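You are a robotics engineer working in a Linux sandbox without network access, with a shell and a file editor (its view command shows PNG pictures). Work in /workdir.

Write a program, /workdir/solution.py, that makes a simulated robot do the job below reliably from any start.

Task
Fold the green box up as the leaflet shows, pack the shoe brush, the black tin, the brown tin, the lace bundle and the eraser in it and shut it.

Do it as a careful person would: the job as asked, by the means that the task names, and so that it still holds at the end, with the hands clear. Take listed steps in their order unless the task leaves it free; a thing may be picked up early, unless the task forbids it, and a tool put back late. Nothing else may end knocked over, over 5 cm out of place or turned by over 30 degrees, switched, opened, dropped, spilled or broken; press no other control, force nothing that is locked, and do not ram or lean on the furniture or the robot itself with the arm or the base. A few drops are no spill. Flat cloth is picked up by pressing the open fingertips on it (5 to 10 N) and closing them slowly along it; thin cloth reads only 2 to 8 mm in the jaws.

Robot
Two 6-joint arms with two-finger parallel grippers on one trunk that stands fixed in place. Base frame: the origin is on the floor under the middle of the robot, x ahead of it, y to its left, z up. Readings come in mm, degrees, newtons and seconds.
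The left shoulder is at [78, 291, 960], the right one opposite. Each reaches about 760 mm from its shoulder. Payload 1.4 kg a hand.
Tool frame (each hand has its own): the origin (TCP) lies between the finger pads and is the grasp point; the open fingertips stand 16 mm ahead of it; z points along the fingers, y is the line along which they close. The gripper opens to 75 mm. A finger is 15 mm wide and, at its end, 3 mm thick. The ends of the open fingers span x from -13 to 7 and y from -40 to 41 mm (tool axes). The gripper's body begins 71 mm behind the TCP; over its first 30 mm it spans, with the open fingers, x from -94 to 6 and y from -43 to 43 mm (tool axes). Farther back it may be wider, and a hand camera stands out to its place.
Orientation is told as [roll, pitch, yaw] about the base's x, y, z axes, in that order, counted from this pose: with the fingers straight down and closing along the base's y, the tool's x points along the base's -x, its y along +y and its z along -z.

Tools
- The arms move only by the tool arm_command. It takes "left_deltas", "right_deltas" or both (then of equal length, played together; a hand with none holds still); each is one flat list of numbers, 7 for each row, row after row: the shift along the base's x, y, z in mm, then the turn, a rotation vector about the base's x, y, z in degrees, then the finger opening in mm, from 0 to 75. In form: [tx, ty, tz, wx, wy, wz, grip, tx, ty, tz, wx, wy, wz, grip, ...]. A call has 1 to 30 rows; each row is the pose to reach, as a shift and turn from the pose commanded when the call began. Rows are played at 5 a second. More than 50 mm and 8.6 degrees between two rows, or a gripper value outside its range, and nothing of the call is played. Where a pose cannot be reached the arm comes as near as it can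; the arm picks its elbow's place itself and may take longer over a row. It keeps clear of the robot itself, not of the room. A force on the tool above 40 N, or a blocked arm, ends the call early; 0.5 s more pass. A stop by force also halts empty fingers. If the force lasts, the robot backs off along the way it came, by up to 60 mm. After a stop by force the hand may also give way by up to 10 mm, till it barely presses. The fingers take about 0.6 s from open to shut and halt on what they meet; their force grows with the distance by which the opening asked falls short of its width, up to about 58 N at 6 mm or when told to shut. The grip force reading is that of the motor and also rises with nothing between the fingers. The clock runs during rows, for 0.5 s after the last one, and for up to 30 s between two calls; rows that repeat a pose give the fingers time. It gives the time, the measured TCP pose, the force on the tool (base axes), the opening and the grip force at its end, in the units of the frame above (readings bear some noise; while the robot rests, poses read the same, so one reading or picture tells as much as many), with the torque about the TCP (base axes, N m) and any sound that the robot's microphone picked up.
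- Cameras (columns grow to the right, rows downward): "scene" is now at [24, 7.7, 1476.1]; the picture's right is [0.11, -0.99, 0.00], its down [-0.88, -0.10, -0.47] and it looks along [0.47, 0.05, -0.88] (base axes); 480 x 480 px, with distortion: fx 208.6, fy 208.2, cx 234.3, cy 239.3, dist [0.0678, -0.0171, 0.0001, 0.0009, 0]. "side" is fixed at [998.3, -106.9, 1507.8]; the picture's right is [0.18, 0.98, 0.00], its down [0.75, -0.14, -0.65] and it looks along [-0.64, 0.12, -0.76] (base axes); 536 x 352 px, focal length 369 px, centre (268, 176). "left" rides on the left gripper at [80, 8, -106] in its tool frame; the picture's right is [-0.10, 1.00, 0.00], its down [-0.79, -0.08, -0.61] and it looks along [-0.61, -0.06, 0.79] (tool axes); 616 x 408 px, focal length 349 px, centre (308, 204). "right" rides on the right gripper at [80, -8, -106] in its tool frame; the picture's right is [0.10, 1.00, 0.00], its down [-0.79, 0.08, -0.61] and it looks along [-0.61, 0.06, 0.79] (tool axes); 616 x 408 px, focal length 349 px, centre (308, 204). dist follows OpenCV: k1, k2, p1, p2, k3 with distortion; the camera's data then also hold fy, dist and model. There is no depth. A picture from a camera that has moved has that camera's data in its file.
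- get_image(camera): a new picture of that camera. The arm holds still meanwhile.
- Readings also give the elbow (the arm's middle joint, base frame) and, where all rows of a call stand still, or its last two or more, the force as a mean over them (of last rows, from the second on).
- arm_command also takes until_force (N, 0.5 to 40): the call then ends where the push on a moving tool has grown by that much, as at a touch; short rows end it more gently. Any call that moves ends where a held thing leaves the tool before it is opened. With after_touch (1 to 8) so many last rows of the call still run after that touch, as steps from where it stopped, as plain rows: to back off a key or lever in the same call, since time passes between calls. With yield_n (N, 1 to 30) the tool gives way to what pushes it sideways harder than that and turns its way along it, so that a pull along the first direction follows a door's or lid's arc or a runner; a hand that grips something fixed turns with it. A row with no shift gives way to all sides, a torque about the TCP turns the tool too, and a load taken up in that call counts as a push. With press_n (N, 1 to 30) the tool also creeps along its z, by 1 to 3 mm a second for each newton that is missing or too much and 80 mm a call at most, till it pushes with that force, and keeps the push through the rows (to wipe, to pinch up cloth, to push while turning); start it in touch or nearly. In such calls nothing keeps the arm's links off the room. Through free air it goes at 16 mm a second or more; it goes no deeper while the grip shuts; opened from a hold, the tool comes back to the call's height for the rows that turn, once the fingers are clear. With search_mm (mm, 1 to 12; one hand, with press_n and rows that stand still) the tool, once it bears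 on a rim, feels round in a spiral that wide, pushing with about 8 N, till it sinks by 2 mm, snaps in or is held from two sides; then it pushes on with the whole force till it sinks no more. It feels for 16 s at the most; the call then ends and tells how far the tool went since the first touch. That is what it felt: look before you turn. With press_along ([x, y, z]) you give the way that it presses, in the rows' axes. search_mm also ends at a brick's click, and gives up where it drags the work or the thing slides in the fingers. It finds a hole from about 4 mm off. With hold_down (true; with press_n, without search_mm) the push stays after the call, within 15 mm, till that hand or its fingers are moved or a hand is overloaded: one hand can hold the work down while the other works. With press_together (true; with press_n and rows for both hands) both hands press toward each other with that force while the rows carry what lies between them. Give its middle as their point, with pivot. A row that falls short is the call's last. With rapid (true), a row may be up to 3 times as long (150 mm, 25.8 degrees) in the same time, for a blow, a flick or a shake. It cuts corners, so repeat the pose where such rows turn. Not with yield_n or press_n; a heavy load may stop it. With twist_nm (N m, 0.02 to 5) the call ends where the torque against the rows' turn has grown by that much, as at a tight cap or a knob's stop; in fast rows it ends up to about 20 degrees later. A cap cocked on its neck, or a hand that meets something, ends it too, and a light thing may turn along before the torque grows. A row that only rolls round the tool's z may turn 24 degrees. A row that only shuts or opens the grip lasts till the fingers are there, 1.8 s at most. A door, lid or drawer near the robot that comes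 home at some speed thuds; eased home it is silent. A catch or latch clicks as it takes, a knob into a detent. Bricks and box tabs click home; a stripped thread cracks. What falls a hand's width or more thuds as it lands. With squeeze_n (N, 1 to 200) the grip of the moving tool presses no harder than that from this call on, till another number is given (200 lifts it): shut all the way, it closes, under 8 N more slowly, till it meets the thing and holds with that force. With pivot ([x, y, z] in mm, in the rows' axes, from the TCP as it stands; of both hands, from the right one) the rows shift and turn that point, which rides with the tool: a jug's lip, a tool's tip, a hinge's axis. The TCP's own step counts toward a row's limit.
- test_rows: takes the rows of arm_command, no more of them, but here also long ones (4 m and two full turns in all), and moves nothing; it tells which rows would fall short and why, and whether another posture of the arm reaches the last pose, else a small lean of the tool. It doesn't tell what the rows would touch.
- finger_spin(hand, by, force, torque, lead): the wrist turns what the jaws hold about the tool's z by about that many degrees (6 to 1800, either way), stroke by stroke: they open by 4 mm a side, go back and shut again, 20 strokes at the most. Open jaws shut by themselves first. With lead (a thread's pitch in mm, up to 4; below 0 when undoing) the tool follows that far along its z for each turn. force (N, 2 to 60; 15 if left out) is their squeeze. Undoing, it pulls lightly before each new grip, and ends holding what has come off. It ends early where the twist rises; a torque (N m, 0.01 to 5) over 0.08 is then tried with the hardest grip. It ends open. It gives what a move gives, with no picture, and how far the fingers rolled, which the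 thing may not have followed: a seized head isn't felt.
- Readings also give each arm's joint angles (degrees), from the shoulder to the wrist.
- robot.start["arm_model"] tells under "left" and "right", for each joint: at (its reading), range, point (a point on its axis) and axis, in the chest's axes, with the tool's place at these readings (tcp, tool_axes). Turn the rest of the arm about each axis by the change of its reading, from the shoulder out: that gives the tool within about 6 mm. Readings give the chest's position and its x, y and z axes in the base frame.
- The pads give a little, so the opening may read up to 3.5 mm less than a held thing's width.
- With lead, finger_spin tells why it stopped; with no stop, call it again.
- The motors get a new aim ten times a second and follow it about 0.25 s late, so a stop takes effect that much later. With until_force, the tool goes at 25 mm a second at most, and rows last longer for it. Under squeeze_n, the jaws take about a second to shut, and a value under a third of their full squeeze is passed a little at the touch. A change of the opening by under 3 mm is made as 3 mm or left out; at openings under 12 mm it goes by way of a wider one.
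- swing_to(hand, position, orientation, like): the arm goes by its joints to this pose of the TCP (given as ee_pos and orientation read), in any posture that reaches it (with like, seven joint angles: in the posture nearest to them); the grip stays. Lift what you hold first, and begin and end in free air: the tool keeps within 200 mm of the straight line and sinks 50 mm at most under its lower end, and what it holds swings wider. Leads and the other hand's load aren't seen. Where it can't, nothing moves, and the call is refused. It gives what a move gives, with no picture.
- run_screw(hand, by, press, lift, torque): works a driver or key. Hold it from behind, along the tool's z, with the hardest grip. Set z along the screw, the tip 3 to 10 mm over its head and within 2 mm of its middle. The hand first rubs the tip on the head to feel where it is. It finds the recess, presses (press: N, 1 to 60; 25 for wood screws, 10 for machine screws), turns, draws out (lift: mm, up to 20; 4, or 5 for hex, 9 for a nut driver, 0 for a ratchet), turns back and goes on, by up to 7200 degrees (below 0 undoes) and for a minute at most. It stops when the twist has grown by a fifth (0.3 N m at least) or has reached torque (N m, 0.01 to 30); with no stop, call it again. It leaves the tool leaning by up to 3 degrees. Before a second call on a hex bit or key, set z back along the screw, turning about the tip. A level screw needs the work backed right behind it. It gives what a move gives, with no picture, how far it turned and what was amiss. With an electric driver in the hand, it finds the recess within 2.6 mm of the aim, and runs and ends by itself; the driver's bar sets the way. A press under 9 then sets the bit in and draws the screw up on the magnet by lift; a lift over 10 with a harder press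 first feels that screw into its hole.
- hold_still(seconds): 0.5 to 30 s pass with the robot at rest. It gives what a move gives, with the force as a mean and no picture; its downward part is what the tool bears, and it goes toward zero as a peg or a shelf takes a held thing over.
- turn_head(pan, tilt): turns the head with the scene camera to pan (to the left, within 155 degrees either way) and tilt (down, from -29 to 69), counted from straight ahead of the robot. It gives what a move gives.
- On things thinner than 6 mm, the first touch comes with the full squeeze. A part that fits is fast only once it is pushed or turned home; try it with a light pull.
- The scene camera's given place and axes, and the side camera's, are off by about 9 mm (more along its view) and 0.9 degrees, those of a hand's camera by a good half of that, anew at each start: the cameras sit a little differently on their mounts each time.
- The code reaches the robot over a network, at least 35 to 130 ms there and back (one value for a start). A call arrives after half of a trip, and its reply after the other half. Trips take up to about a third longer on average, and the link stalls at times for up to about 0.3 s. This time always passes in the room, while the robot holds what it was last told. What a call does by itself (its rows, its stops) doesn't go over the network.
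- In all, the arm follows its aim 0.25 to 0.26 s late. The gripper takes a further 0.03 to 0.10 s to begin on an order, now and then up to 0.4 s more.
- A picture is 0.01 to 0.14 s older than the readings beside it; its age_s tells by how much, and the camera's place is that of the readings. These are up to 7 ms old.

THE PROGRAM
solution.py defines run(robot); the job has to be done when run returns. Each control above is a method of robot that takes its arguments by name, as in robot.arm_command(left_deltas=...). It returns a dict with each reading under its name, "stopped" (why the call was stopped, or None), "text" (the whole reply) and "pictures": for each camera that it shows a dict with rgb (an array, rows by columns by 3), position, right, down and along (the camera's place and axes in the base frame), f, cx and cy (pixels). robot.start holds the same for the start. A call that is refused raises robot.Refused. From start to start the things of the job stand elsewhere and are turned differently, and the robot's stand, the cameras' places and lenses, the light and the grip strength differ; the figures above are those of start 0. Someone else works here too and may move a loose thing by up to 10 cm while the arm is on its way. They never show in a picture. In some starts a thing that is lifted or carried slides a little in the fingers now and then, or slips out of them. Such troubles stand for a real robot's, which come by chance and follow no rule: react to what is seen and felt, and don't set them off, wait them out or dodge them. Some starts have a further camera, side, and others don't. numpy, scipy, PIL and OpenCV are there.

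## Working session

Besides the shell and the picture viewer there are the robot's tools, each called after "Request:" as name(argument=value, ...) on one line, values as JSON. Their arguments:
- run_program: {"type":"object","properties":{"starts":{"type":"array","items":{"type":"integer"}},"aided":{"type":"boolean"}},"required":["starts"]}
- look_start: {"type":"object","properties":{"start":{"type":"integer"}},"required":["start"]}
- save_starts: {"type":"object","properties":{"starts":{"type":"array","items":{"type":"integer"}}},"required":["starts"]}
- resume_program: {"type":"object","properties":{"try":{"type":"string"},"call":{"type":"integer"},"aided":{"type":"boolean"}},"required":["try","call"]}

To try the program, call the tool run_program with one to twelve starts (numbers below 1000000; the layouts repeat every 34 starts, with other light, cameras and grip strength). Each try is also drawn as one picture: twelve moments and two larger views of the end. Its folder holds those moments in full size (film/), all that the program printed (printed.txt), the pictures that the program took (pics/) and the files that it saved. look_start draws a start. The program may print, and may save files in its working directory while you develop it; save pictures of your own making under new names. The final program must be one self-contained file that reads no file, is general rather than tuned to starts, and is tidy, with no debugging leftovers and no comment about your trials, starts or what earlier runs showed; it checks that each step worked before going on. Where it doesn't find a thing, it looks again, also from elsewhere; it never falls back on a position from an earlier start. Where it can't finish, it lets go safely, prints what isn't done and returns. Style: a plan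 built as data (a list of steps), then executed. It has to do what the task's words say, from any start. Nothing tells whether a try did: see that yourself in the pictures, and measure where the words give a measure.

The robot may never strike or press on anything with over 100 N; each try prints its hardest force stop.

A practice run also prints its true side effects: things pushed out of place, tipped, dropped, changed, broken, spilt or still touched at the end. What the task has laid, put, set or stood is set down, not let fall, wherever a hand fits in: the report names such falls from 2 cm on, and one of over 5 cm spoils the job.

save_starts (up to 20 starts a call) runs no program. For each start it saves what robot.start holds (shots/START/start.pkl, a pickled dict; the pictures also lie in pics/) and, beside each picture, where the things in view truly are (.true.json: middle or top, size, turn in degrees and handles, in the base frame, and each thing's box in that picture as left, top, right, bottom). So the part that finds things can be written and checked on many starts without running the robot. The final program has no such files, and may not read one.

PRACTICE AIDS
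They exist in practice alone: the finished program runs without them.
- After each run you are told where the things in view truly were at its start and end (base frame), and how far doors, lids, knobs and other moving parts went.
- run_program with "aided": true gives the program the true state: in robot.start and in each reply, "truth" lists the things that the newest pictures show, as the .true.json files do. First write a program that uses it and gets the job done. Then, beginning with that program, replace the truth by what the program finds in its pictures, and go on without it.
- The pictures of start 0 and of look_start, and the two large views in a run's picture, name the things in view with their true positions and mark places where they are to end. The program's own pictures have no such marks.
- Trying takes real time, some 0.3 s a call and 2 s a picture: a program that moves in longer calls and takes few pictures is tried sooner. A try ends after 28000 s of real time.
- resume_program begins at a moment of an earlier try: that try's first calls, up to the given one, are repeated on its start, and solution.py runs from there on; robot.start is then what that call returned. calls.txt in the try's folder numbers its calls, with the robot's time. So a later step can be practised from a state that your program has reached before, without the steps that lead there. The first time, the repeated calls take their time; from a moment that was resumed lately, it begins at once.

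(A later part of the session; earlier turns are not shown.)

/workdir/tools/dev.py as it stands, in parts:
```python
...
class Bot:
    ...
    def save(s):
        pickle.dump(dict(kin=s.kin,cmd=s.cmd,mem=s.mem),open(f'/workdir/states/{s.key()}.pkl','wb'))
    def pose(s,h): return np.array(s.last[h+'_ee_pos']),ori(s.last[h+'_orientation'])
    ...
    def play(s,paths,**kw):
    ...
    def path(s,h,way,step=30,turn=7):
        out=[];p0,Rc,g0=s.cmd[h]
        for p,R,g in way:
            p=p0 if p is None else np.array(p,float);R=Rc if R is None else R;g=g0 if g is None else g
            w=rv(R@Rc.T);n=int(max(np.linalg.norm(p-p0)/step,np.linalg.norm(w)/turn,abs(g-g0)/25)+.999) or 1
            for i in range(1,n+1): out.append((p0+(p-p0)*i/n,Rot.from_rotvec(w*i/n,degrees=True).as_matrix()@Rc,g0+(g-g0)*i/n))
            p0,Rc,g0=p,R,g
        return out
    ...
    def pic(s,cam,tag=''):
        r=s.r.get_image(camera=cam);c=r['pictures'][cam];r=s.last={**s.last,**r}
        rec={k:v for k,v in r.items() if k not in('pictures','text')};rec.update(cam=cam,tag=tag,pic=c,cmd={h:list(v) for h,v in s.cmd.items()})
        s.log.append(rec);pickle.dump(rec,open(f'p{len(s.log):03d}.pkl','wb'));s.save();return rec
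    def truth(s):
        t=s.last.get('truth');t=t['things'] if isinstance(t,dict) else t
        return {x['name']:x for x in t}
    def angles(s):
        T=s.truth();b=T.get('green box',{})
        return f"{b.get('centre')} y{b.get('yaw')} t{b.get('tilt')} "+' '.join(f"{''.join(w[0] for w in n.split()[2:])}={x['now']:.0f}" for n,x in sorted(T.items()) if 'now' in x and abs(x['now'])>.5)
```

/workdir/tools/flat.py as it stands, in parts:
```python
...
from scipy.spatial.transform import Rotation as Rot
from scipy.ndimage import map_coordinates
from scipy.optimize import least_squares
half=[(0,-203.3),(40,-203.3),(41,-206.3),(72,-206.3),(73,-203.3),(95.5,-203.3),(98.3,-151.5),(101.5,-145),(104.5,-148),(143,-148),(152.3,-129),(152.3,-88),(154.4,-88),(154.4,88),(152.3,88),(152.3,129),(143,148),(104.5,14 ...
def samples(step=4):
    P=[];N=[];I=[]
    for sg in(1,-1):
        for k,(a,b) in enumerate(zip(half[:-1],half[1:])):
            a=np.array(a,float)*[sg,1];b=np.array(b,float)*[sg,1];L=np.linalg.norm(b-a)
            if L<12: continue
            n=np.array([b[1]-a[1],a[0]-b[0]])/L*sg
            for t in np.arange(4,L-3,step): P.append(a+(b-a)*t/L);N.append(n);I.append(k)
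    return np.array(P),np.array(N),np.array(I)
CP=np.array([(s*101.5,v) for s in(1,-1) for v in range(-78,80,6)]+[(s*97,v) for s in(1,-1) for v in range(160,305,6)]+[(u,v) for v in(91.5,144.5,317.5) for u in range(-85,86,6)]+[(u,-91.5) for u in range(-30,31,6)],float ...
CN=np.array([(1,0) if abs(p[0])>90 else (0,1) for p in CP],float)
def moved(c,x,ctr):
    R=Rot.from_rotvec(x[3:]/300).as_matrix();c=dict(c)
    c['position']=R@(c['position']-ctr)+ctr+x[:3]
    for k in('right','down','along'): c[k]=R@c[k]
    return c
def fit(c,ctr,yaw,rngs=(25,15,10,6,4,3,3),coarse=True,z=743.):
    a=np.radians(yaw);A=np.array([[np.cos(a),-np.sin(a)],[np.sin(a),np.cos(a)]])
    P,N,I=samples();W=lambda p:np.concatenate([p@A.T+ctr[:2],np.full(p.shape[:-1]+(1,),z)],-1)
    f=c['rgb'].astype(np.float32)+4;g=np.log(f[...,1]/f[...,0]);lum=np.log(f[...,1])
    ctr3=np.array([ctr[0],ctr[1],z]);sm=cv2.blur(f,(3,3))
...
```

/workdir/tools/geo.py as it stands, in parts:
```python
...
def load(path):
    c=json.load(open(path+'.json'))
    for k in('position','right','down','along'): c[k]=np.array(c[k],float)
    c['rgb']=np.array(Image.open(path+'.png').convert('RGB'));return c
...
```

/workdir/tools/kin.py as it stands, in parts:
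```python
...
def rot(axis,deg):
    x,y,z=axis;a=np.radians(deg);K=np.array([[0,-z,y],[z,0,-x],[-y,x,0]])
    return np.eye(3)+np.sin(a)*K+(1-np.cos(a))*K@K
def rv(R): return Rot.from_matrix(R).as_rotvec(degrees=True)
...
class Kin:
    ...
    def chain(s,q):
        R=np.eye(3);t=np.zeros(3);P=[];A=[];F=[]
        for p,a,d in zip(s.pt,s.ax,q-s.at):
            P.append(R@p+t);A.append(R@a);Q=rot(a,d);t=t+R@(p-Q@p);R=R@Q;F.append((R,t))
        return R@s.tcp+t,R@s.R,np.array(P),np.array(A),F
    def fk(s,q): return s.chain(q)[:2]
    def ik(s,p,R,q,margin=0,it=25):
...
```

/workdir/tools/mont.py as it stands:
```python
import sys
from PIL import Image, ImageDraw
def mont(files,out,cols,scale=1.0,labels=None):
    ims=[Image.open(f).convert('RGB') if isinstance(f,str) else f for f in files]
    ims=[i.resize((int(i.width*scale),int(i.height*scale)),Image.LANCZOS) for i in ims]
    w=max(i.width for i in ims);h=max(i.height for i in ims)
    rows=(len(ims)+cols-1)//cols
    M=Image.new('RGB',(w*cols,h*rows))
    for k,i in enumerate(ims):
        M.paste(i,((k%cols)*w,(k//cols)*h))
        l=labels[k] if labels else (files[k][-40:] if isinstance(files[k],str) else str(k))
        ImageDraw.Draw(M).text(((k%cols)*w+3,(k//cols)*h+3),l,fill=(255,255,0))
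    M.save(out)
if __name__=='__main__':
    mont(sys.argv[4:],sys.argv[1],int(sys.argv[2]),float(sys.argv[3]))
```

View /workdir/v/a.png

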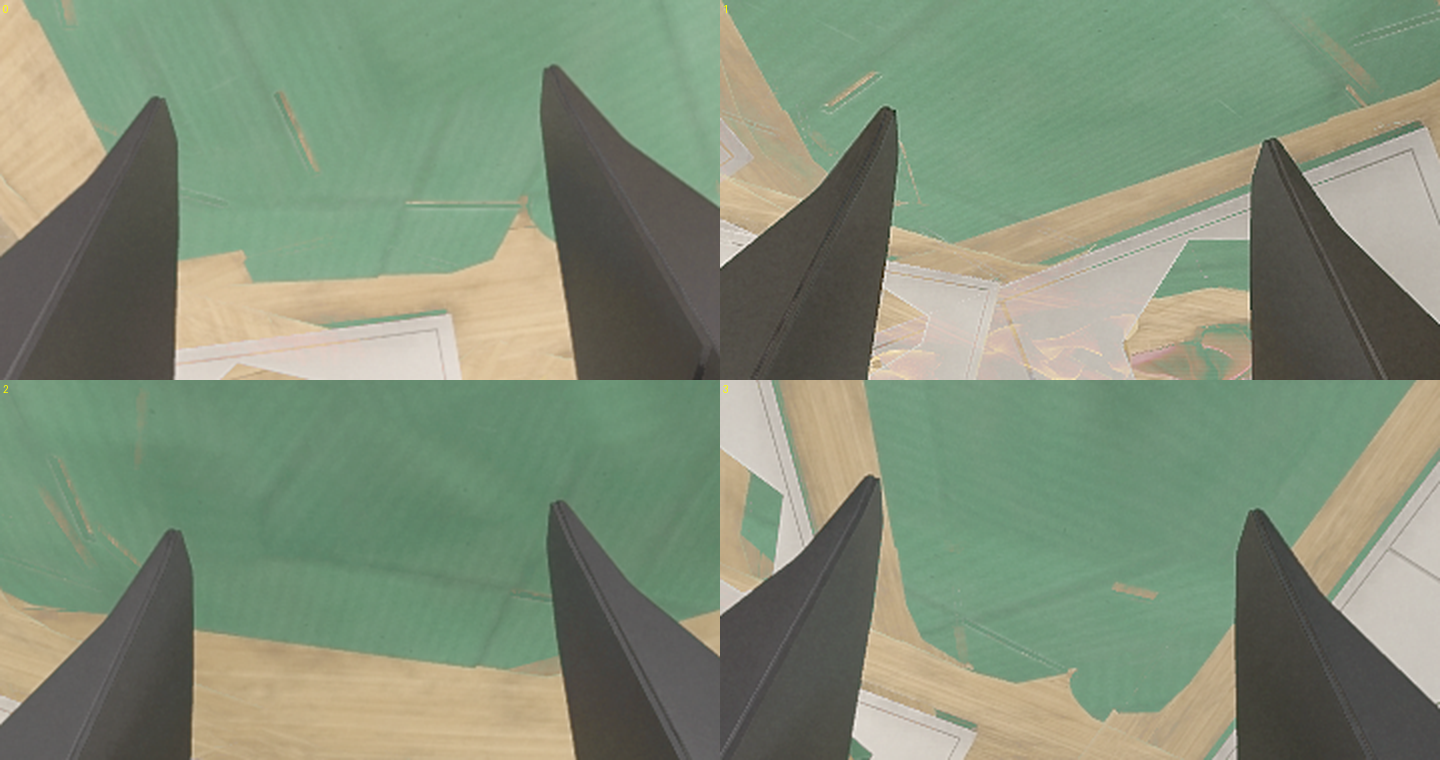

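View /workdir/v/b.png

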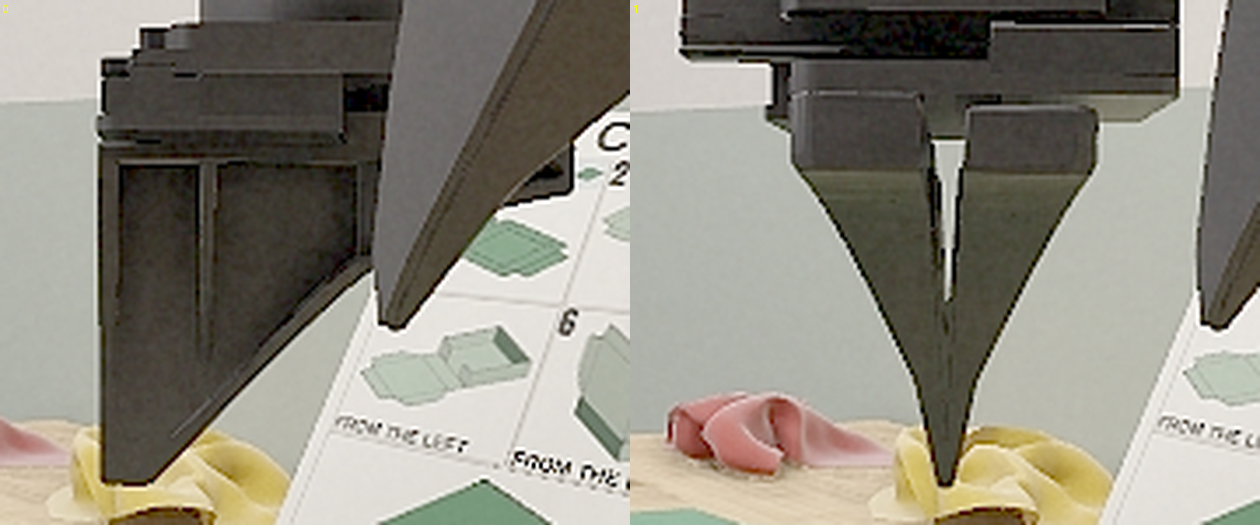

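```bash
cd /workdir; cat > tools/cal.py <<'E'
import numpy as np,cv2
from kin import *
from scipy.optimize import least_squares
M=lambda c:np.stack([c['right'],c['down'],c['along']],1)
def rvm(w): return Rot.from_rotvec(w,degrees=True).as_matrix()
def torque(K,q):
    p,R,P,A,F=K.chain(q)
    ms=[(1.5,1,(P[1]+P[2])/2),(1.0,2,(P[2]+P[3])/2),(.5,3,P[4]),(.4,4,P[5]),(.7,5,p+R@[-40,0,-100])]
    return np.array([sum(np.cross((c-P[j])/1000,[0,0,-9.8*m])@A[j] for m,k,c in ms if k>=j) for j in range(6)])
def tips(ims):
    f=np.array(ims,np.float32)+4
    fing=((np.abs(np.log(f[...,1]/f[...,0]))<.2)&(f.max(3)<120)).mean(0)>.95
    lum=f[...,1].mean(0);out=[]
    for x0,x1 in((170,260),(360,450)):
        m=cv2.morphologyEx(fing[110:260,x0:x1].astype('u1'),cv2.MORPH_OPEN,np.ones((3,3)))
        n,lab,st,_=cv2.connectedComponentsWithStats(m);k=1+st[1:,4].argmax();ys,xs=np.nonzero(lab==k);y0=ys.min()
        x=int(round(xs[ys<=y0+3].mean()))+x0;y0+=110
        w=lum[y0-4:y0+4,x-8:x+9];bg=np.median(w[:2]);fg=np.median(lum[y0+5:y0+10,x-1:x+2]);a=np.clip((bg-w)/(bg-fg),0,1)
        cx=(a[4:].sum(0)@np.arange(x-8,x+9))/a[4:].sum();cy=y0+3.5-a[:,7:10].mean(1).sum()
        out.append((cx,cy))
    return np.array(out)
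FLEX=np.array([0,.05,.02,.3,.3,0]);LASH=np.array([0,0,0,.15,.15,.3])
class Cal:
    def __init__(s,K): s.K=K;s.x=np.zeros(27)
    def dq(s,q,x,t=None):
        t=torque(s.K,q) if t is None else t
        return x[:6]+(FLEX+x[15:21])*t+(LASH+x[21:27])*np.tanh(t*10)
    def true(s,q,x=None,t=None):
        x=s.x if x is None else x
        p,R=s.K.fk(q+s.dq(q,x,t));return p+x[12:15],R
    def read(s,p,R,q):
        qt,e=s.K.ik(p-s.x[12:15],R,q+s.dq(q,s.x));q=qt-s.dq(qt-s.x[:6],s.x)
        return (*s.K.fk(q),q,e)
    def cam(s,pt,Rt,x=None):
        x=s.x if x is None else x
        return pt+Rt@(s.cp+x[6:9]),Rt@rvm(x[9:12])@s.cR
    def fit(s,D,tp,c0):
        K=s.K;Q=[K.ik(p,R,q)[0] for h,q,p,R,c,F in D];T=[torque(K,q) for q in Q]
        s.cp=np.mean([R.T@(c['position']-p) for h,q,p,R,c,F in D],0);s.cR=Rot.from_matrix([R.T@M(c) for h,q,p,R,c,F in D]).mean().as_matrix()
        tc=-s.cR.T@s.cp
        def res(x,raw=False):
            out=[]
            for d,q,t in zip(D,Q,T):
                cp,cR=s.cam(*s.true(q,x,t),x);k=d[5]['cam']
                out.append(np.r_[cp+cR@tc-k['position']-M(k)@tc,rv(cR@M(k).T)*3])
            cp,cR=s.cam(np.zeros(3),np.eye(3),x);d=(np.array([[6,-38.5,15.7],[6,38.5,15.7]])-cp)@cR
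            e=(d[:,:2]/d[:,2:]*c0['f']+[c0['cx']-.5,c0['cy']-.5]-tp).ravel()
            if raw: return np.array(out),e
            return np.r_[np.ravel(out)/.8,e/.5,x[:6]/3,x[6:9]/4,x[9:12]/.5,x[12:15]/12,x[15:21]/[.01,.04,.04,.2,.2,.01],x[21:27]/.15]
        s.x=least_squares(res,s.x,loss='soft_l1',f_scale=2).x;return res(s.x,True)
E
cat > tools/cal3.py <<'E'
import sys;sys.path.insert(0,'/workdir/tools')
from cal import *;import pickle,glob
np.set_printoptions(precision=1,suppress=True,linewidth=200)
for run,s in(('runs/006_start0',0),('runs/006_start12',12)):
    st=pickle.load(open(f'shots/{s}/start.pkl','rb'));D=pickle.load(open(run+'/fits.pkl','rb'));C={}
    R=[pickle.load(open(f,'rb')) for f in sorted(glob.glob(run+'/p0*.pkl'))]
    for h in('left','right'):
        d=[x for x in D if x[0]==h and x[5]['n']>100 and np.abs(x[5]['x'][:3]).max()<50 and not(h=='right' and x[5]['n']==103)]
        tp=tips([r['pic']['rgb'] for r in R if r['cam']==h and r[h+'_grip_width']>70])
        C[h]=c=Cal(Kin(st,h));e,et=c.fit(d,tp,d[0][4]);print(s,h,tp.ravel(),et,np.sqrt((e**2).mean(0)),c.x[:15],c.cp)
    pickle.dump(C,open(f'cal{s}.pkl','wb'))
E
python3 tools/cal3.py
```

```text
0 left [207.4 157.9 406.8 142. ] [ 0.5 -0.1 -2.7  0.4] [0.5 1.  0.5 0.7 0.4 0.7] [ 1.2 -0.6  0.1 -2.7  2.4 -0.2 -6.7 -0.6  1.7  0.1 -0.2 -0.5 -8.9  0.7  2.5] [  79.8    7.7 -106.3]
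0 right [201.5 193.7 405.7 179.6] [ 0.1 -9.9 -2.4  5.7] [1.8 2.4 1.  0.5 0.5 0.8] [-0.4  0.   0.3  0.4 -0.5 -6.7  2.9  9.2 12.  -0.1 -0.3  5.   3.4 -4.1 11.6] [  79.7   -8.3 -105.7]
12 left [215.3 185.9 412.6 191.3] [ 1.4  1.6 -0.1 -9.8] [0.9 0.9 0.6 0.7 0.6 0.5] [ 0.  -0.5  0.3  3.8  0.7 -3.3  4.8 -6.3  9.   0.4 -0.  -3.2 20.5 -0.5  2.8] [  79.3    7.9 -106.3]
12 right [192.6 177.3 410.7 204.8] [ 1.9  0.2 -1.  -3.4] [2.5 2.6 1.9 1.5 1.2 0.5] [-0.5  0.4  1.4 -1.9 -1.1 -0.2 -2.6 -2.2 19.8 -0.3  0.4 -2.4 -0.8 -4.1 23.7] [  79.2   -7.5 -105.4]
```

```bash
cd /workdir; python3 - <<'E'
s=open('tools/cal.py').read()
a=s.index('def tips');b=s.index('FLEX=')
s=s[:a]+'''def tip1(rgb,x0,x1):
    f=rgb[110:240,x0:x1].astype(np.float32);g=f[...,1]-f[...,0];lev=np.percentile(g[:60],70)
    if lev<15: return None
    m=cv2.morphologyEx(((g<lev*.5)).astype('u1'),cv2.MORPH_OPEN,np.ones((3,3)))
    n,lab,st,_=cv2.connectedComponentsWithStats(m);k=lab[-1,(x1-x0)//2]
    if k==0: return None
    ys,xs=np.nonzero(lab==k);y0=ys.min();x=int(round(xs[ys<=y0+3].mean()))
    if y0<6 or y0>100 or x<12 or x>x1-x0-13 or (ys==y0+3).sum()>13: return None
    w=g[y0-4:y0+4,x-8:x+9];bg=np.median(w[:2]);fg=np.median(g[y0+5:y0+10,x-1:x+2]);a=np.clip((bg-w)/(bg-fg),0,1)
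    if f[y0+5:y0+10,x-1:x+2,0].mean()>130: return None
    a[a<.2]=0
    return (a[4:].sum(0)@np.arange(x-8,x+9))/a[4:].sum()+x0,y0+113.5-a[:,7:10].mean(1).sum()
def tips(ims):
    out=[]
    for x0,x1 in((170,245),(370,445)):
        t=[p for p in(tip1(i,x0,x1) for i in ims) if p];print(np.ravel(t));out.append(np.median(t,0))
    return np.array(out)
'''+s[b:]
open('tools/cal.py','w').write(s)
E
python3 tools/cal3.py
```

```text
[208.1 158.4 207.8 158.3 207.7 158.1 207.6 158.1 207.6 158.  207.5 158.4 207.6 158.2]
[406.6 142.6]
0 left [207.6 158.2 406.6 142.6] [ 0.4 -0.1 -2.2  0.4] [0.6 1.  0.5 0.7 0.4 0.7] [ 1.2 -0.5  0.  -2.7  2.4 -0.3 -6.7 -0.7  1.8  0.1 -0.2 -0.6 -9.1  0.7  2.7] [  79.8    7.7 -106.3]
[212.5 163.1 212.6 163.  212.6 163.4 212.5 164.2 212.8 162.8 212.5 162.9]
[405.7 178.6 405.4 178.6 405.5 178.9 405.7 178.6]
0 right [212.6 163.1 405.6 178.6] [ 0.6  0.1 -1.9  0.4] [1.6 1.7 0.4 0.5 0.3 0.7] [-0.9 -0.5  0.2  1.2 -0.6 -2.3  2.4  0.   3.   0.1 -0.4  0.   1.5  2.7  0.6] [  79.7   -8.3 -105.7]
[216.  184.5 215.8 184.8 178.5 185.4 215.8 184.5 215.7 184.6 215.8 184.5 215.8 184.9]
[]
numpy/_core/fromnumeric.py:3860: RuntimeWarning: Mean of empty slice.
  return _methods._mean(a, axis=axis, dtype=dtype,
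numpy/_core/_methods.py:144: RuntimeWarning: invalid value encountered in scalar divide
  ret = ret.dtype.type(ret / rcount)
Traceback (most recent call last):
  File "/workdir/tools/cal3.py", line 9, in <module>
    tp=tips([r['pic']['rgb'] for r in R if r['cam']==h and r[h+'_grip_width']>70])
  File "/workdir/tools/cal.py", line 26, in tips
    return np.array(out)
           ~~~~~~~~^^^^^
ValueError: setting an array element with a sequence. The requested array has an inhomogeneous shape after 1 dimensions. The detected shape was (2,) + inhomogeneous part.
```

```bash
cd /workdir; python3 - <<'E'
s=open('tools/cal.py').read()
a=s.index('def tip1');b=s.index('FLEX=')
s=s[:a]+'''from scipy.ndimage import map_coordinates
RIM=np.array([(6.5,6,-2),(6.5,2.6,14.8),(6.5,1.8,16),(6.5,.2,16),(-5.5,0,16),(-24,0,-2.5)])
def tips(ims,cp,cR,c0,dbg=None):
    out=[]
    P=lambda X:(lambda d:d[...,:2]/d[...,2:]*c0['f']+[c0['cx']-.5,c0['cy']-.5])((X-cp)@cR)
    f=[cv2.GaussianBlur(np.sqrt(i[90:260].astype(np.float32)),(0,0),.8) for i in ims]
    gx=np.array([cv2.Sobel(i,-1,1,0) for i in f]).sum(3);gy=np.array([cv2.Sobel(i,-1,0,1) for i in f]).sum(3)
    for sg in(-1,1):
        q=P((RIM+[0,37.5,0])*[1,sg,1])-[0,90];pts=[];ns=[]
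        for a,b in zip(q[:-1],q[1:]):
            L=np.linalg.norm(b-a);n=np.array([a[1]-b[1],b[0]-a[0]])/L*sg;k=int(min(L,14))
            for t in(np.arange(k)+.5)/k: pts.append(a+(b-a)*t);ns.append(n)
        pts=np.array(pts);ns=np.array(ns)
        def score(D):
            u=D[:,None]+pts;at=lambda g:map_coordinates(g,[u[...,1],u[...,0]],order=1)
            return np.mean([np.clip(at(a)*ns[:,0]+at(b)*ns[:,1],-30,45) for a,b in zip(gx,gy)],0).mean(1)
        best=np.zeros(2)
        for r,st in((32,1),(1.2,.15)):
            D=best+np.stack(np.meshgrid(*[np.arange(-r,r+.01,st)]*2),-1).reshape(-1,2);sc=score(D);best=D[sc.argmax()]
        if dbg is not None: dbg.append((pts+best+[0,90],sc.max()))
        out.append(P(np.array([6.5,sg*38.5,16]))+best)
    return np.array(out)
'''+s[b:]
s=s.replace("[[6,-38.5,15.7],[6,38.5,15.7]]","[[6.5,-38.5,16],[6.5,38.5,16]]").replace("def fit(s,D,tp,c0):","def fit(s,D,ims,c0):").replace("        tc=-s.cR.T@s.cp\n","        tc=-s.cR.T@s.cp;s.dbg=[];tp=tips(ims,s.cp,s.cR,c0,s.dbg)\n")
open('tools/cal.py','w').write(s)
s=open('tools/cal3.py').read()
s=s.replace("tp=tips([r['pic']['rgb'] for r in R if r['cam']==h and r[h+'_grip_width']>70])","tp=[r['pic']['rgb'] for r in R if r['cam']==h and r[h+'_grip_width']>70]").replace("tp.ravel(),","[round(x[1]) for x in c.dbg],")
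s=s.replace("    pickle.dump(C","""        for pts,_ in c.dbg:
            x,y=pts.mean(0).astype(int);im=cv2.resize(tp[0][y-30:y+35,x-30:x+30],None,fx=6,fy=6,interpolation=cv2.INTER_CUBIC)
            for p in pts: cv2.circle(im,tuple(np.int32((p-[x-30,y-30]+.5)*6)),1,(255,0,0),-1)
            L.append(Image.fromarray(im))
    pickle.dump(C""").replace("for run,s in","L=[]\nfrom mont import *\nfor run,s in")+"mont(L,'v/a.png',4)\n"
open('tools/cal3.py','w').write(s)
E
python3 tools/cal3.py
```

```text
0 left [25, 21] [-0.1 -0.2 -0.4  0.1] [0.6 0.8 0.5 0.7 0.3 0.7] [ 1.2 -0.5 -0.  -2.6  2.4 -0.2 -6.2 -0.6  1.1  0.1 -0.1 -0.5 -9.   0.4  1.9] [  79.8    7.7 -106.3]
0 right [38, 23] [ 0.1 -0.2 -0.7  0.4] [1.2 1.8 0.5 0.5 0.4 0.7] [-0.9 -0.3  0.3  1.  -0.7 -2.2  3.3 -0.5  2.5  0.1 -0.4 -0.   1.6  3.1  1.4] [  79.7   -8.3 -105.7]
12 left [18, 19] [-0.1  0.  -0.   0.1] [0.7 0.7 0.6 0.6 0.4 0.6] [-0.3 -1.3  0.7  4.   0.8 -0.7  4.6 -1.   4.8  0.4 -0.  -0.2 20.8 -2.7 -2.8] [  79.3    7.9 -106.3]
12 right [29, 28] [-0.4 -0.5 -0.1 -0. ] [0.9 0.7 1.1 0.5 0.6 0.3] [-0.4 -0.9  0.4 -0.3 -1.  -1.8  0.4  0.2  1.5 -0.4  0.1 -0.7  1.9  0.9  0.6] [  79.2   -7.5 -105.4]
```

View /workdir/v/a.png

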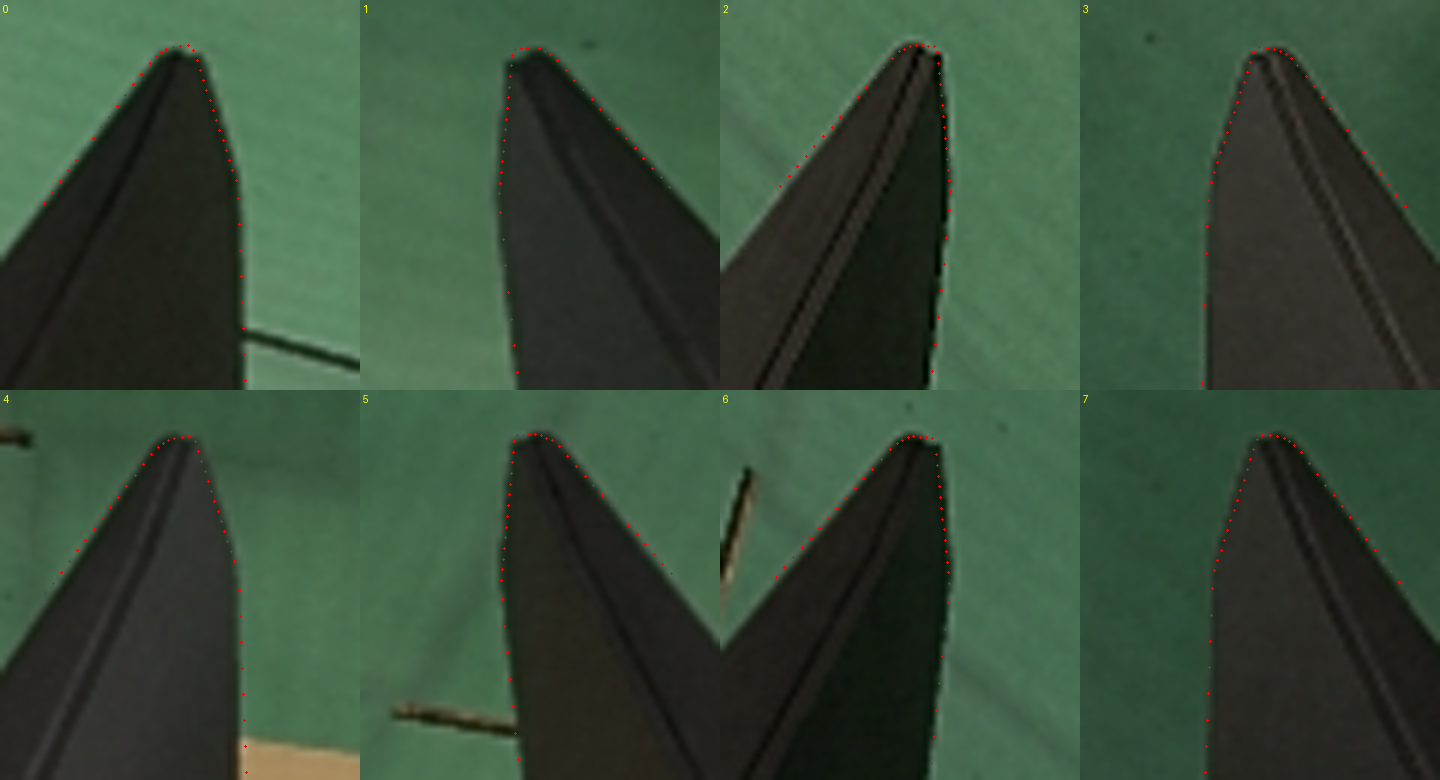

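```bash
cd /workdir; cat > tools/dev2.py <<'E'
from dev import *
from cal import *
Z=np.array([0,0,1.])
def unit(v): v=np.array(v,float);return v/np.linalg.norm(v)
class TB(Bot):
    """commands in the true frame; box frame helpers"""
    def __init__(s,robot,n):
        super().__init__(robot);s.cal=pickle.load(open(f'/workdir/cal{n}.pkl','rb'))
        if 'tc' not in s.mem:
            s.mem['tc']={h:[*s.tpose(h),75.] for h in H};s.box()
    def box(s):
        b=s.truth()['green box'];yaw=b['yaw']
        if 'yaw' in s.mem and abs((yaw-s.mem['yaw']+180)%360-180)>100: yaw+=180
        s.mem['c']=np.array([*b['centre'][:2],740.]);s.mem['yaw']=yaw
    @property
    def A(s): return rot(Z,s.mem['yaw'])
    def qf(s,h): return s.kin[h].ik(*s.pose(h),s.q(h))[0]
    def tpose(s,h): return s.cal[h].true(s.qf(h))
    def at(s,h,tip=(0,0,16)):
        p,R=s.tpose(h);return s.A.T@(p+R@tip-s.mem['c'])
    def frame(s,h,z,y=None,x=None,p=(0,0,0)):
        z=s.A@unit(z)
        if x is not None: x=s.A@np.array(x,float);x=unit(x-z*(x@z));return np.stack([x,np.cross(z,x),z],1)
        y=s.A@np.array(y,float);y=unit(y-z*(y@z));return np.stack([np.cross(y,z),y,z],1)
    def W(s,p,R,g,tip=(0,0,16)): return (s.mem['c']+s.A@np.array(p,float)-R@np.array(tip,float),R,g)
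    def run(s,ways,step=30,turn=7,rest=1,**kw):
        paths={};keep={}
        for h,way in ways.items():
            c=s.cmd[h];s.cmd[h]=s.mem['tc'][h];tp=s.path(h,way,step,turn);s.cmd[h]=c;q=s.q(h);out=[]
            for p,R,g in tp:
                pr,Rr,q,e=s.cal[h].read(p,R,q)
                if e>1: print('  IK',h,round(e,1),q)
                out.append((pr,Rr,g))
            paths[h]=out+out[-1:]*rest;s.mem['tc'][h]=list(tp[-1])
        r=s.play(paths,**kw)
        if r['stopped'] or kw.get('press_n'):
            for h in ways: s.mem['tc'][h][:2]=s.tpose(h);s.cmd[h][:2]=s.pose(h)
            s.save()
        return r
    def say(s,h,tag='',tip=(0,0,16)):
        p,R,g=s.mem['tc'][h];pm,Rm=s.tpose(h)
        print(tag,h[0],'at',s.at(h,tip),'err',s.A.T@(pm+Rm@tip-p-R@tip),'rot',s.A.T@rv(Rm@R.T),'F',s.A.T@s.last[h+'_force'],'g',s.last[h+'_grip_width'])
    def see(s,tag='',cam='side'):
        s.pic(cam,tag);print(tag,len(s.log),s.angles())
E
cat > solution.py <<'E'
import sys;sys.path.insert(0,'/workdir/tools')
from dev2 import *
def run(robot):
    B=TB(robot,12);L,R_='left','right'
    Rl=B.frame(L,[0,0,-1],y=[1,0,0]);print(Rl)
    B.run({L:[B.W([0,30,60],Rl,0)]});B.say(L)
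    for z in(20,10,6,4,2,0,-3,-6,-10,10,20):
        B.run({L:[B.W([0,30,z],Rl,0)]});B.say(L,f'z{z}')
    B.run({L:[B.W([170,0,40],Rl,0)]});B.say(L)
    for z in(10,4,0,-4,20):
        B.run({L:[B.W([170,0,z],Rl,0)]});B.say(L,f'z{z}')
    Rr=B.frame(R_,[.6,.15,-1],y=[0,1,0]);print(Rr)
    B.run({R_:[B.W([-20,0,120],Rr,0),B.W([-20,0,20],Rr,0)]});B.say(R_)
    for z in(8,4,0,-5,-10):
        B.run({R_:[B.W([-20,0,z],Rr,0)]});B.say(R_,f'z{z}')
    B.see('held')
    B.run({L:[B.W([163,0,10],Rl,0),B.W([163,0,0],Rl,0)]});B.say(L)
    for u,z in((158,0),(154,0),(150,0),(146,0),(146,5),(145,10),(142,20),(130,35),(110,45)):
        B.run({L:[B.W([u,0,z],Rl,0)]});B.say(L,f'{u},{z}')
        if u<147: B.see()
E
```

```text
(no output)
```

Request:
run_program(starts=[12], aided=true)

```text
start 12: the program ran to its end; ended at 42 s after 41 calls; force stops 0; side effects: kit box is still touched; picture: runs/007_start12/film.png
truly, at the start (base frame, mm): green box middle [339.0, 81.0, 741.0], turned 39.0 degrees; shoe brush middle [586.0, -159.0, 760.0], turned -49.0 degrees; green box inside top [338.0, 82.0, 743.0], turned 39.0 degrees; black tin middle [628.0, -63.0, 759.0], turned -49.0 degrees; brown tin middle [687.0, -131.0, 759.0], turned -49.0 degrees; lace bundle middle [484.0, -194.0, 758.0], turned -49.0 degrees; eraser middle [548.0, -268.0, 759.0], turned -49.0 degrees; green box left side middle [239.0, 0.0, 741.0], turned to 0.0 degrees (shut 90.0, open 0.0); green box back wall middle [264.0, 173.0, 741.0], turned to -0.0 degrees (shut 90.0, open 0.0); green box left back ear middle [165.0, 92.0, 741.0], turned to 0.0 degrees (shut 90.0, open 0.0); green box left front ear middle [313.0, -91.0, 741.0], turned to -0.0 degrees (shut 90.0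, open 0.0); green box front wall middle [413.0, -11.0, 741.0], turned to -0.0 degrees (shut 90.0, open 0.0); green box right side middle [438.0, 161.0, 741.0], turned to 0.0 degrees (shut 90.0, open 0.0); green box right back ear middle [364.0, 253.0, 741.0], turned to 0.0 degrees (shut 90.0, open 0.0); green box lid middle [193.0, 261.0, 741.0], turned to 0.0 degrees (shut 90.0, open 0.0); green box wall top middle [432.0, -34.0, 741.0], turned to -0.0 degrees (shut 90.0, open 0.0)
truly, at the end (base frame, mm): green box middle [342.0, 85.0, 741.0], turned 39.0 degrees; shoe brush middle [586.0, -159.0, 760.0], turned -49.0 degrees; green box inside top [340.0, 86.0, 743.0], turned 39.0 degrees; black tin middle [628.0, -63.0, 759.0], turned -49.0 degrees; brown tin middle [687.0, -131.0, 759.0], turned -49.0 degrees; lace bundle middle [484.0, -194.0, 758.0], turned -49.0 degrees; eraser middle [548.0, -268.0, 759.0], turned -49.0 degrees; green box right side middle [441.0, 166.0, 742.0], turned to 1.2 degrees (shut 90.0, open 0.0); green box left side middle [242.0, 4.0, 742.0], turned to 0.0 degrees (shut 90.0, open 0.0); green box front wall middle [416.0, -7.0, 742.0], turned to 0.0 degrees (shut 90.0, open 0.0); green box back wall middle [267.0, 177.0, 741.0], turned to 0.0 degrees (shut 90.0, open 0.0); green box right front ear middle [515.0, 74.0, 742.0], turned to 0.0 degrees (shut 90.0, open 0.0); green box right back ear middle [367.0, 257.0, 742.0], turned to 0.0 degrees (shut 90.0, open 0.0); green box wall top middle [435.0, -30.0, 742.0], turned to -0.0 degrees (shut 90.0, open 0.0); green box left front ear middle [316.0, -87.0, 742.0], turned to 0.0 degrees (shut 90.0, open 0.0); green box left back ear middle [168.0, 96.0, 742.0], turned to 0.0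 degrees (shut 90.0, open 0.0)
truly, parts that move: green box left side turns from 90 (shut) to 0 (open) degrees: 0 at the start, 0 to 0 on the way, 0 at the end; green box back wall turns from 90 (shut) to 0 (open) degrees: -0 at the start, -0 to -0 on the way, 0 at the end; green box left back ear turns from 90 (shut) to 0 (open) degrees: 0 at the start, 0 to 0 on the way, 0 at the end; green box left front ear turns from 90 (shut) to 0 (open) degrees: -0 at the start, -0 to -0 on the way, 0 at the end; green box front wall turns from 90 (shut) to 0 (open) degrees: -0 at the start, -0 to -0 on the way, 0 at the end; green box right side turns from 90 (shut) to 0 (open) degrees: 0 at the start, 0 to 1.2 on the way, 1.2 at the end; green box right back ear turns from 90 (shut) to 0 (open) degrees: 0 at the start, 0 to 0 on the way, 0 at the end; green box lid turns from 90 (shut) to 0 (open) degrees: 0 at the start, 0 to 0 on the way, -0 at the end
1 17.9] err [-0.5  2.1 -2.1] rot [ 0.4 -0.2  0.3] F [-0.2 -0.2 -0.6] g 0.0
 l at [168.2  -1.3  40.8] err [-1.8 -1.3  0.8] rot [-0.3 -0.2 -0.1] F [-2.1  1.1 -0.9] g 0.0
z10 l at [169.2  -2.3  12.8] err [-0.8 -2.3  2.8] rot [-0.3 -0.2 -0.1] F [-0.3  0.3 -0.1] g 0.0
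z4 l at [169.3  -2.1   7. ] err [-0.7 -2.1  3. ] rot [-0.2 -0.2 -0.2] F [-0.1  0.1  0.8] g 0.0
z0 l at [169.5  -2.4   2.5] err [-0.5 -2.4  2.5] rot [-0.4 -0.3 -0.1] F [-0.7 -0.4 -0.1] g 0.0
z-4 l at [169.2  -1.9  -0.1] err [-0.8 -1.9  3.9] rot [-0.3 -0.2 -0.1] F [-0.3 -0.7  1.6] g 0.0
z20 l at [166.9   2.7  14.4] err [-3.1  2.7 -5.6] rot [ 0.7  0.4 -0.1] F [-1.  -0.4  0.1] g 0.0
[[-0.7 -0.7  0.3]
 [-0.5  0.7  0.4]
 [-0.5  0.1 -0.9]]
 r at [-18.8   0.1  23.1] err [1.2 0.1 3.1] rot [ 0.3 -0.2 -0.2] F [ 0.1  0.  -0.2] g 0.0
z8 r at [-19.6  -0.4  10.6] err [ 0.4 -0.4  2.6] rot [ 0.2 -0.1 -0.1] F [-1.   0.2  0.9] g 0.0
z4 r at [-19.1   0.    8.6] err [0.9 0.  4.6] rot [ 0.2 -0.2 -0.1] F [-0.7 -0.9  1.2] g 0.0
z0 r at [-18.3   0.2   8.3] err [1.7 0.2 8.3] rot [ 0.2 -0.4 -0.1] F [-2.4 -0.8  4.4] g 0.0
z-5 r at [-15.5   1.1   8.1] err [ 4.5  1.1 13.1] rot [ 0.4 -1.  -0.1] F [-1.9 -0.6  3.8] g 0.0
z-10 r at [-13.    1.8   7.7] err [ 7.   1.8 17.7] rot [ 0.5 -1.6 -0.1] F [-5.2 -1.5  9.8] g 0.0
held 1 [341.0, 85.0, 741.0] y39.0 t0 
 l at [165.6  -1.    4.6] err [ 2.6 -1.   4.6] rot [-0.5 -0.3 -0. ] F [ 1.7 -1.  -0.8] g 0.0
158,0 l at [161.4  -1.1   2.1] err [ 3.4 -1.1  2.1] rot [-0.3 -0.3 -0.2] F [ 0.7 -0.9 -0.3] g 0.0
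154,0 l at [161.   -1.9   2.1] err [ 7.  -1.9  2.1] rot [-0.5 -1.  -0.1] F [ 1.6 -1.5  0.6] g 0.0
150,0 l at [160.3  -1.6   2.1] err [10.3 -1.6  2.1] rot [-0.5 -1.5 -0. ] F [ 2.8 -0.2 -0.5] g 0.0
146,0 l at [159.8  -1.3   2.3] err [13.8 -1.3  2.3] rot [-0.6 -2.2 -0.1] F [ 3.6 -0.5 -0.7] g 0.0
 2 [341.0, 85.0, 741.0] y39.0 t0 
146,5 l at [159.8  -1.2   2.8] err [13.8 -1.2 -2.2] rot [-0.6 -2.2 -0.1] F [ 3.7 -1.  -0.6] g 0.0
 3 [341.0, 85.0, 741.0] y39.0 t0 
145,10 l at [148.9  -0.9   8.2] err [ 3.9 -0.9 -1.8] rot [-0.1 -0.8 -0.3] F [ 0.7 -1.1 -0.3] g 0.0
 4 [341.0, 85.0, 741.0] y39.0 t0 rs=1
142,20 l at [145.1   1.3  16.9] err [ 3.1  1.3 -3.1] rot [ 0.3 -0.5 -0.1] F [ 0.1 -1.   0.7] g 0.0
 5 [341.0, 85.0, 741.0] y39.0 t0 rs=1
130,35 l at [132.6   0.5  32.7] err [ 2.6  0.5 -2.3] rot [ 0.2 -0.6 -0.1] F [ 0.6 -1.  -0.3] g 0.0
 6 [341.0, 85.0, 741.0] y39.0 t0 rs=1
110,45 l at [112.    0.2  43.4] err [ 2.   0.2 -1.6] rot [ 0.3 -0.3 -0.1] F [-0.5  0.2 -1.1] g 0.0
 7 [342.0, 85.0, 741.0] y39.0 t0 rs=1
```

```bash
cd /workdir; head -20 runs/007_start12/printed.txt | cut -c1-130; grep -n . runs/007_start12/calls.txt | sed -n '22,32p' | tr '\n' ';'
```

```text
[[-0.6  0.8  0. ]
 [ 0.8  0.6  0. ]
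 [ 0.   0.  -1. ]]
 l at [ 0.3 28.9 62.4] err [ 0.3 -1.1  2.4] rot [-0.2 -0.4  0.3] F [ 0.2 -0.3  0.5] g 0.0
z20 l at [-0.1 29.4 21.9] err [-0.1 -0.6  1.9] rot [-0.2 -0.3  0.3] F [-0.4  0.6  0.3] g 0.0
z10 l at [ 0.1 29.5 12. ] err [ 0.1 -0.5  2. ] rot [-0.1 -0.3  0.3] F [-0.  -0.2  0.2] g 0.0
z6 l at [ 0.  29.   8.7] err [ 0.  -1.   2.7] rot [-0.2 -0.3  0.3] F [-0.5 -0.1 -0.6] g 0.0
z4 l at [ 0.2 29.   6.5] err [ 0.2 -1.   2.5] rot [-0.1 -0.3  0.3] F [-0.5 -0.2  0.5] g 0.0
z2 l at [ 0.2 28.5  4.1] err [ 0.2 -1.5  2.1] rot [-0.2 -0.3  0.3] F [0.5 0.3 0.6] g 0.0
z0 l at [ 0.4 28.6  3.6] err [ 0.4 -1.4  3.6] rot [-0.2 -0.3  0.3] F [-0.3  0.5  2.4] g 0.0
z-3 l at [ 0.4 28.5  3.3] err [ 0.4 -1.5  6.3] rot [-0.2 -0.3  0.3] F [-0.6  1.3  2.9] g 0.0
z-6 l at [ 0.2 28.5  3. ] err [ 0.2 -1.5  9. ] rot [-0.2 -0.3  0.3] F [-0.1  1.3  5.1] g 0.0
z-10 l at [ 0.1 28.6  2.6] err [ 0.1 -1.4 12.6] rot [-0.2 -0.3  0.3] F [-0.2  0.7  7.7] g 0.0
z10 l at [-0.6 32.7  7.3] err [-0.6  2.7 -2.7] rot [ 0.8 -0.2  0.3] F [-0.5 -0.6 -1.2] g 0.0
z20 l at [-0.5 32.1 17.9] err [-0.5  2.1 -2.1] rot [ 0.4 -0.2  0.3] F [-0.2 -0.2 -0.6] g 0.0
 l at [168.2  -1.3  40.8] err [-1.8 -1.3  0.8] rot [-0.3 -0.2 -0.1] F [-2.1  1.1 -0.9] g 0.0
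z10 l at [169.2  -2.3  12.8] err [-0.8 -2.3  2.8] rot [-0.3 -0.2 -0.1] F [-0.3  0.3 -0.1] g 0.0
z4 l at [169.3  -2.1   7. ] err [-0.7 -2.1  3. ] rot [-0.2 -0.2 -0.2] F [-0.1  0.1  0.8] g 0.0
z0 l at [169.5  -2.4   2.5] err [-0.5 -2.4  2.5] rot [-0.4 -0.3 -0.1] F [-0.7 -0.4 -0.1] g 0.0
z-4 l at [169.2  -1.9  -0.1] err [-0.8 -1.9  3.9] rot [-0.3 -0.2 -0.1] F [-0.3 -0.7  1.6] g 0.0
22:22 28.0 s arm_command;23:23 29.1 s arm_command;24:24 30.2 s arm_command;25:25 30.3 s get_image;26:26 31.5 s arm_command;27:27 32.5 s arm_command;28:28 33.5 s arm_command;29:29 34.6 s arm_command;30:30 35.6 s arm_command;31:31 35.7 s get_image;32:32 36.7 s arm_command;
```

```bash
cd /workdir; cat > solution.py <<'E'
import sys;sys.path.insert(0,'/workdir/tools')
from dev2 import *
def run(robot):
    B=TB(robot,12);L,R_='left','right'
    Rl=B.frame(L,[0,0,-1],y=[1,0,0]);B.see();B.box()
    B.run({L:[B.W([166,0,10],Rl,0),B.W([166,0,-4],Rl,0)]});B.say(L)
    for u,z in((155,-4),(148,-4),(138,-4),(138,4),(138,8),(138,14),(135,22),(128,35),(110,45),(95,45)):
        B.run({L:[B.W([u,0,z],Rl,0)]});B.say(L,f'{u},{z}')
        if u<147: B.see()
    B.run({L:[B.W([130,0,50],Rl,0),B.W([130,0,80],Rl,0)]});B.see('free')
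E
```

```text
(no output)
```

Request:
resume_program(try="007_start12", call=25, aided=true)

```text
start 12: the program ran to its end; ended at 44 s after 22 calls; force stops 0; side effects: kit box is still touched; picture: runs/008_start12/film.png
truly, at the start (base frame, mm): green box middle [339.0, 81.0, 741.0], turned 39.0 degrees; shoe brush middle [586.0, -159.0, 760.0], turned -49.0 degrees; green box inside top [338.0, 82.0, 743.0], turned 39.0 degrees; black tin middle [628.0, -63.0, 759.0], turned -49.0 degrees; brown tin middle [687.0, -131.0, 759.0], turned -49.0 degrees; lace bundle middle [484.0, -194.0, 758.0], turned -49.0 degrees; eraser middle [548.0, -268.0, 759.0], turned -49.0 degrees; green box left side middle [239.0, 0.0, 741.0], turned to 0.0 degrees (shut 90.0, open 0.0); green box back wall middle [264.0, 173.0, 741.0], turned to -0.0 degrees (shut 90.0, open 0.0); green box left back ear middle [165.0, 92.0, 741.0], turned to 0.0 degrees (shut 90.0, open 0.0); green box left front ear middle [313.0, -91.0, 741.0], turned to -0.0 degrees (shut 90.0, open 0.0); green box front wall middle [413.0, -11.0, 741.0], turned to -0.0 degrees (shut 90.0, open 0.0); green box right side middle [438.0, 161.0, 741.0], turned to 0.0 degrees (shut 90.0, open 0.0); green box right back ear middle [364.0, 253.0, 741.0], turned to 0.0 degrees (shut 90.0, open 0.0); green box lid middle [193.0, 261.0, 741.0], turned to 0.0 degrees (shut 90.0, open 0.0); green box wall top middle [432.0, -34.0, 741.0], turned to -0.0 degrees (shut 90.0, open 0.0)
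truly, at the end (base frame, mm): green box middle [342.0, 85.0, 741.0], turned 39.0 degrees; shoe brush middle [586.0, -159.0, 760.0], turned -49.0 degrees; green box inside top [341.0, 86.0, 743.0], turned 39.0 degrees; black tin middle [628.0, -63.0, 759.0], turned -49.0 degrees; brown tin middle [687.0, -131.0, 759.0], turned -49.0 degrees; lace bundle middle [484.0, -194.0, 758.0], turned -49.0 degrees; eraser middle [548.0, -268.0, 759.0], turned -49.0 degrees; green box right side middle [441.0, 166.0, 742.0], turned to 0.4 degrees (shut 90.0, open 0.0); green box left side middle [242.0, 4.0, 742.0], turned to 0.0 degrees (shut 90.0, open 0.0); green box front wall middle [416.0, -7.0, 741.0], turned to 0.0 degrees (shut 90.0, open 0.0); green box back wall middle [267.0, 177.0, 741.0], turned to 0.0 degrees (shut 90.0, open 0.0); green box right back ear middle [367.0, 257.0, 742.0], turned to 0.0 degrees (shut 90.0, open 0.0); green box right front ear middle [515.0, 75.0, 742.0], turned to 0.0 degrees (shut 90.0, open 0.0); green box wall top middle [435.0, -30.0, 742.0], turned to -0.0 degrees (shut 90.0, open 0.0); green box left front ear middle [316.0, -87.0, 742.0], turned to 0.0 degrees (shut 90.0, open 0.0); green box left back ear middle [168.0, 96.0, 742.0], turned to 0.0 degrees (shut 90.0, open 0.0)
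truly, parts that move: green box left side turns from 90 (shut) to 0 (open) degrees: 0 at the start, 0 to 0 on the way, 0 at the end; green box back wall turns from 90 (shut) to 0 (open) degrees: -0 at the start, -0 to -0 on the way, 0 at the end; green box left back ear turns from 90 (shut) to 0 (open) degrees: 0 at the start, 0 to 0 on the way, 0 at the end; green box left front ear turns from 90 (shut) to 0 (open) degrees: -0 at the start, -0 to -0 on the way, 0 at the end; green box front wall turns from 90 (shut) to 0 (open) degrees: -0 at the start, -0 to -0 on the way, 0 at the end; green box right side turns from 90 (shut) to 0 (open) degrees: 0 at the start, 0 to 4.3 on the way, 0.4 at the end; green box right back ear turns from 90 (shut) to 0 (open) degrees: 0 at the start, 0 to 0 on the way, 0 at the end; green box lid turns from 90 (shut) to 0 (open) degrees: 0 at the start, 0 to 0 on the way, -0 at the end
resume (np.float64(1.1999999999999815), '/workdir/states/465.5_179.4_770.4_322.3_71.0_761.8_30.2.pkl')
 1 [341.0, 85.0, 741.0] y39.0 t0 
 l at [166.5  -3.1   0.2] err [ 0.5 -3.1  4.2] rot [-0.5 -0.4 -0.1] F [ 0.6 -0.5  0.6] g 0.0
155,-4 l at [163.8  -4.1  -0. ] err [ 8.8 -4.1  4. ] rot [-0.9 -1.2 -0.1] F [ 0.7 -0.3  0.9] g 0.0
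148,-4 l at [161.3  -4.6   0.1] err [13.3 -4.6  4.1] rot [-1.  -2.3 -0.1] F [ 3.4 -1.8  1.2] g 0.0
138,-4 l at [155.8  -4.7   0.3] err [17.8 -4.7  4.3] rot [-1.1 -2.9 -0.1] F [ 2.9 -0.5  1.4] g 0.0
 2 [341.0, 85.0, 741.0] y39.0 t0 
138,4 l at [155.7  -4.2   2.2] err [17.7 -4.2 -1.8] rot [-1.1 -2.9 -0.1] F [ 3.6 -1.1 -0.8] g 0.0
 3 [341.0, 85.0, 741.0] y39.0 t0 rs=2
138,8 l at [155.4  -4.4   5. ] err [17.4 -4.4 -3. ] rot [-1.1 -2.9  0. ] F [ 3.4 -0.8 -0.9] g 0.0
 4 [341.0, 85.0, 741.0] y39.0 t0 rs=4
138,14 l at [144.4   1.5   9.5] err [ 6.4  1.5 -4.5] rot [ 0.2 -0.6 -0.2] F [ 0.8 -0.9 -0.3] g 0.0
 5 [341.0, 85.0, 741.0] y39.0 t0 
135,22 l at [137.7   0.6  19.6] err [ 2.7  0.6 -2.4] rot [ 0.1 -0.5 -0.1] F [ 0.1 -1.  -0.5] g 0.0
 6 [341.0, 85.0, 741.0] y39.0 t0 
128,35 l at [130.9   0.2  32.6] err [ 2.9  0.2 -2.4] rot [ 0.1 -0.5 -0.1] F [0.7 0.2 0.5] g 0.0
 7 [342.0, 85.0, 741.0] y39.0 t0 
110,45 l at [111.4   1.   42.5] err [ 1.4  1.  -2.5] rot [ 0.3 -0.4  0. ] F [-0.9  1.5  0.7] g 0.0
 8 [342.0, 85.0, 741.0] y39.0 t0 
95,45 l at [96.7  0.8 43.3] err [ 1.7  0.8 -1.7] rot [ 0.5 -0.  -0. ] F [ 0.4  0.5 -0.5] g 0.0
 9 [342.0, 85.0, 741.0] y39.0 t0 
free 10 [342.0, 85.0, 741.0] y39.0 t0
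```

```bash
cd /workdir; cat >> tools/dev2.py <<'E'
def lean(a,d):
    """finger direction: down, tipped by a degrees toward d (box frame)"""
    a=np.radians(a);return np.sin(a)*unit([*d,0])-np.cos(a)*Z
E
cat > tools/sh.py <<'E'
import sys,pickle,glob;sys.path.insert(0,'/workdir/tools')
from mont import *
run=sorted(glob.glob('/workdir/runs/%s*'%sys.argv[1]))[0];cols=int(sys.argv[2]);sc=float(sys.argv[3]);L=[];T=[]
crop=None
for a in sys.argv[4:]:
    if a[0]=='c': crop=tuple(map(int,a[1:].split(','))) if a[1:] else None;continue
    r=pickle.load(open(run+'/p%03d.pkl'%int(a),'rb'));im=Image.fromarray(r['pic']['rgb'])
    if r['cam'] in('left','right'): im=im.rotate(180)
    im=im.point(lambda v:int(255*(v/255)**0.8))
    L.append(im.crop(crop) if crop else im);T.append(a+' '+r['tag'])
mont(L,'/workdir/v/a.png',cols,sc,T)
E
cat > solution.py <<'E'
import sys;sys.path.insert(0,'/workdir/tools')
from dev2 import *
def run(robot):
    B=TB(robot,12);L,R_='left','right'
    B.see();B.box()
    Rl=B.frame(L,lean(40,[-1,0]),y=[1,0,0]);tip=(0,37.5,16)
    W=lambda u,z:B.W([u,0,z],Rl,75,tip)
    B.run({L:[W(170,20),W(166,-3)]});B.say(L,'',tip)
    for u,z in((155,-3),(148,-3),(138,-3),(130,-3),(130,4),(130,10),(130,20),(120,30)):
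        B.run({L:[W(u,z)]});B.say(L,f'{u},{z}',tip)
        if u<149: B.see('','left')
E
```

```text
(no output)
```

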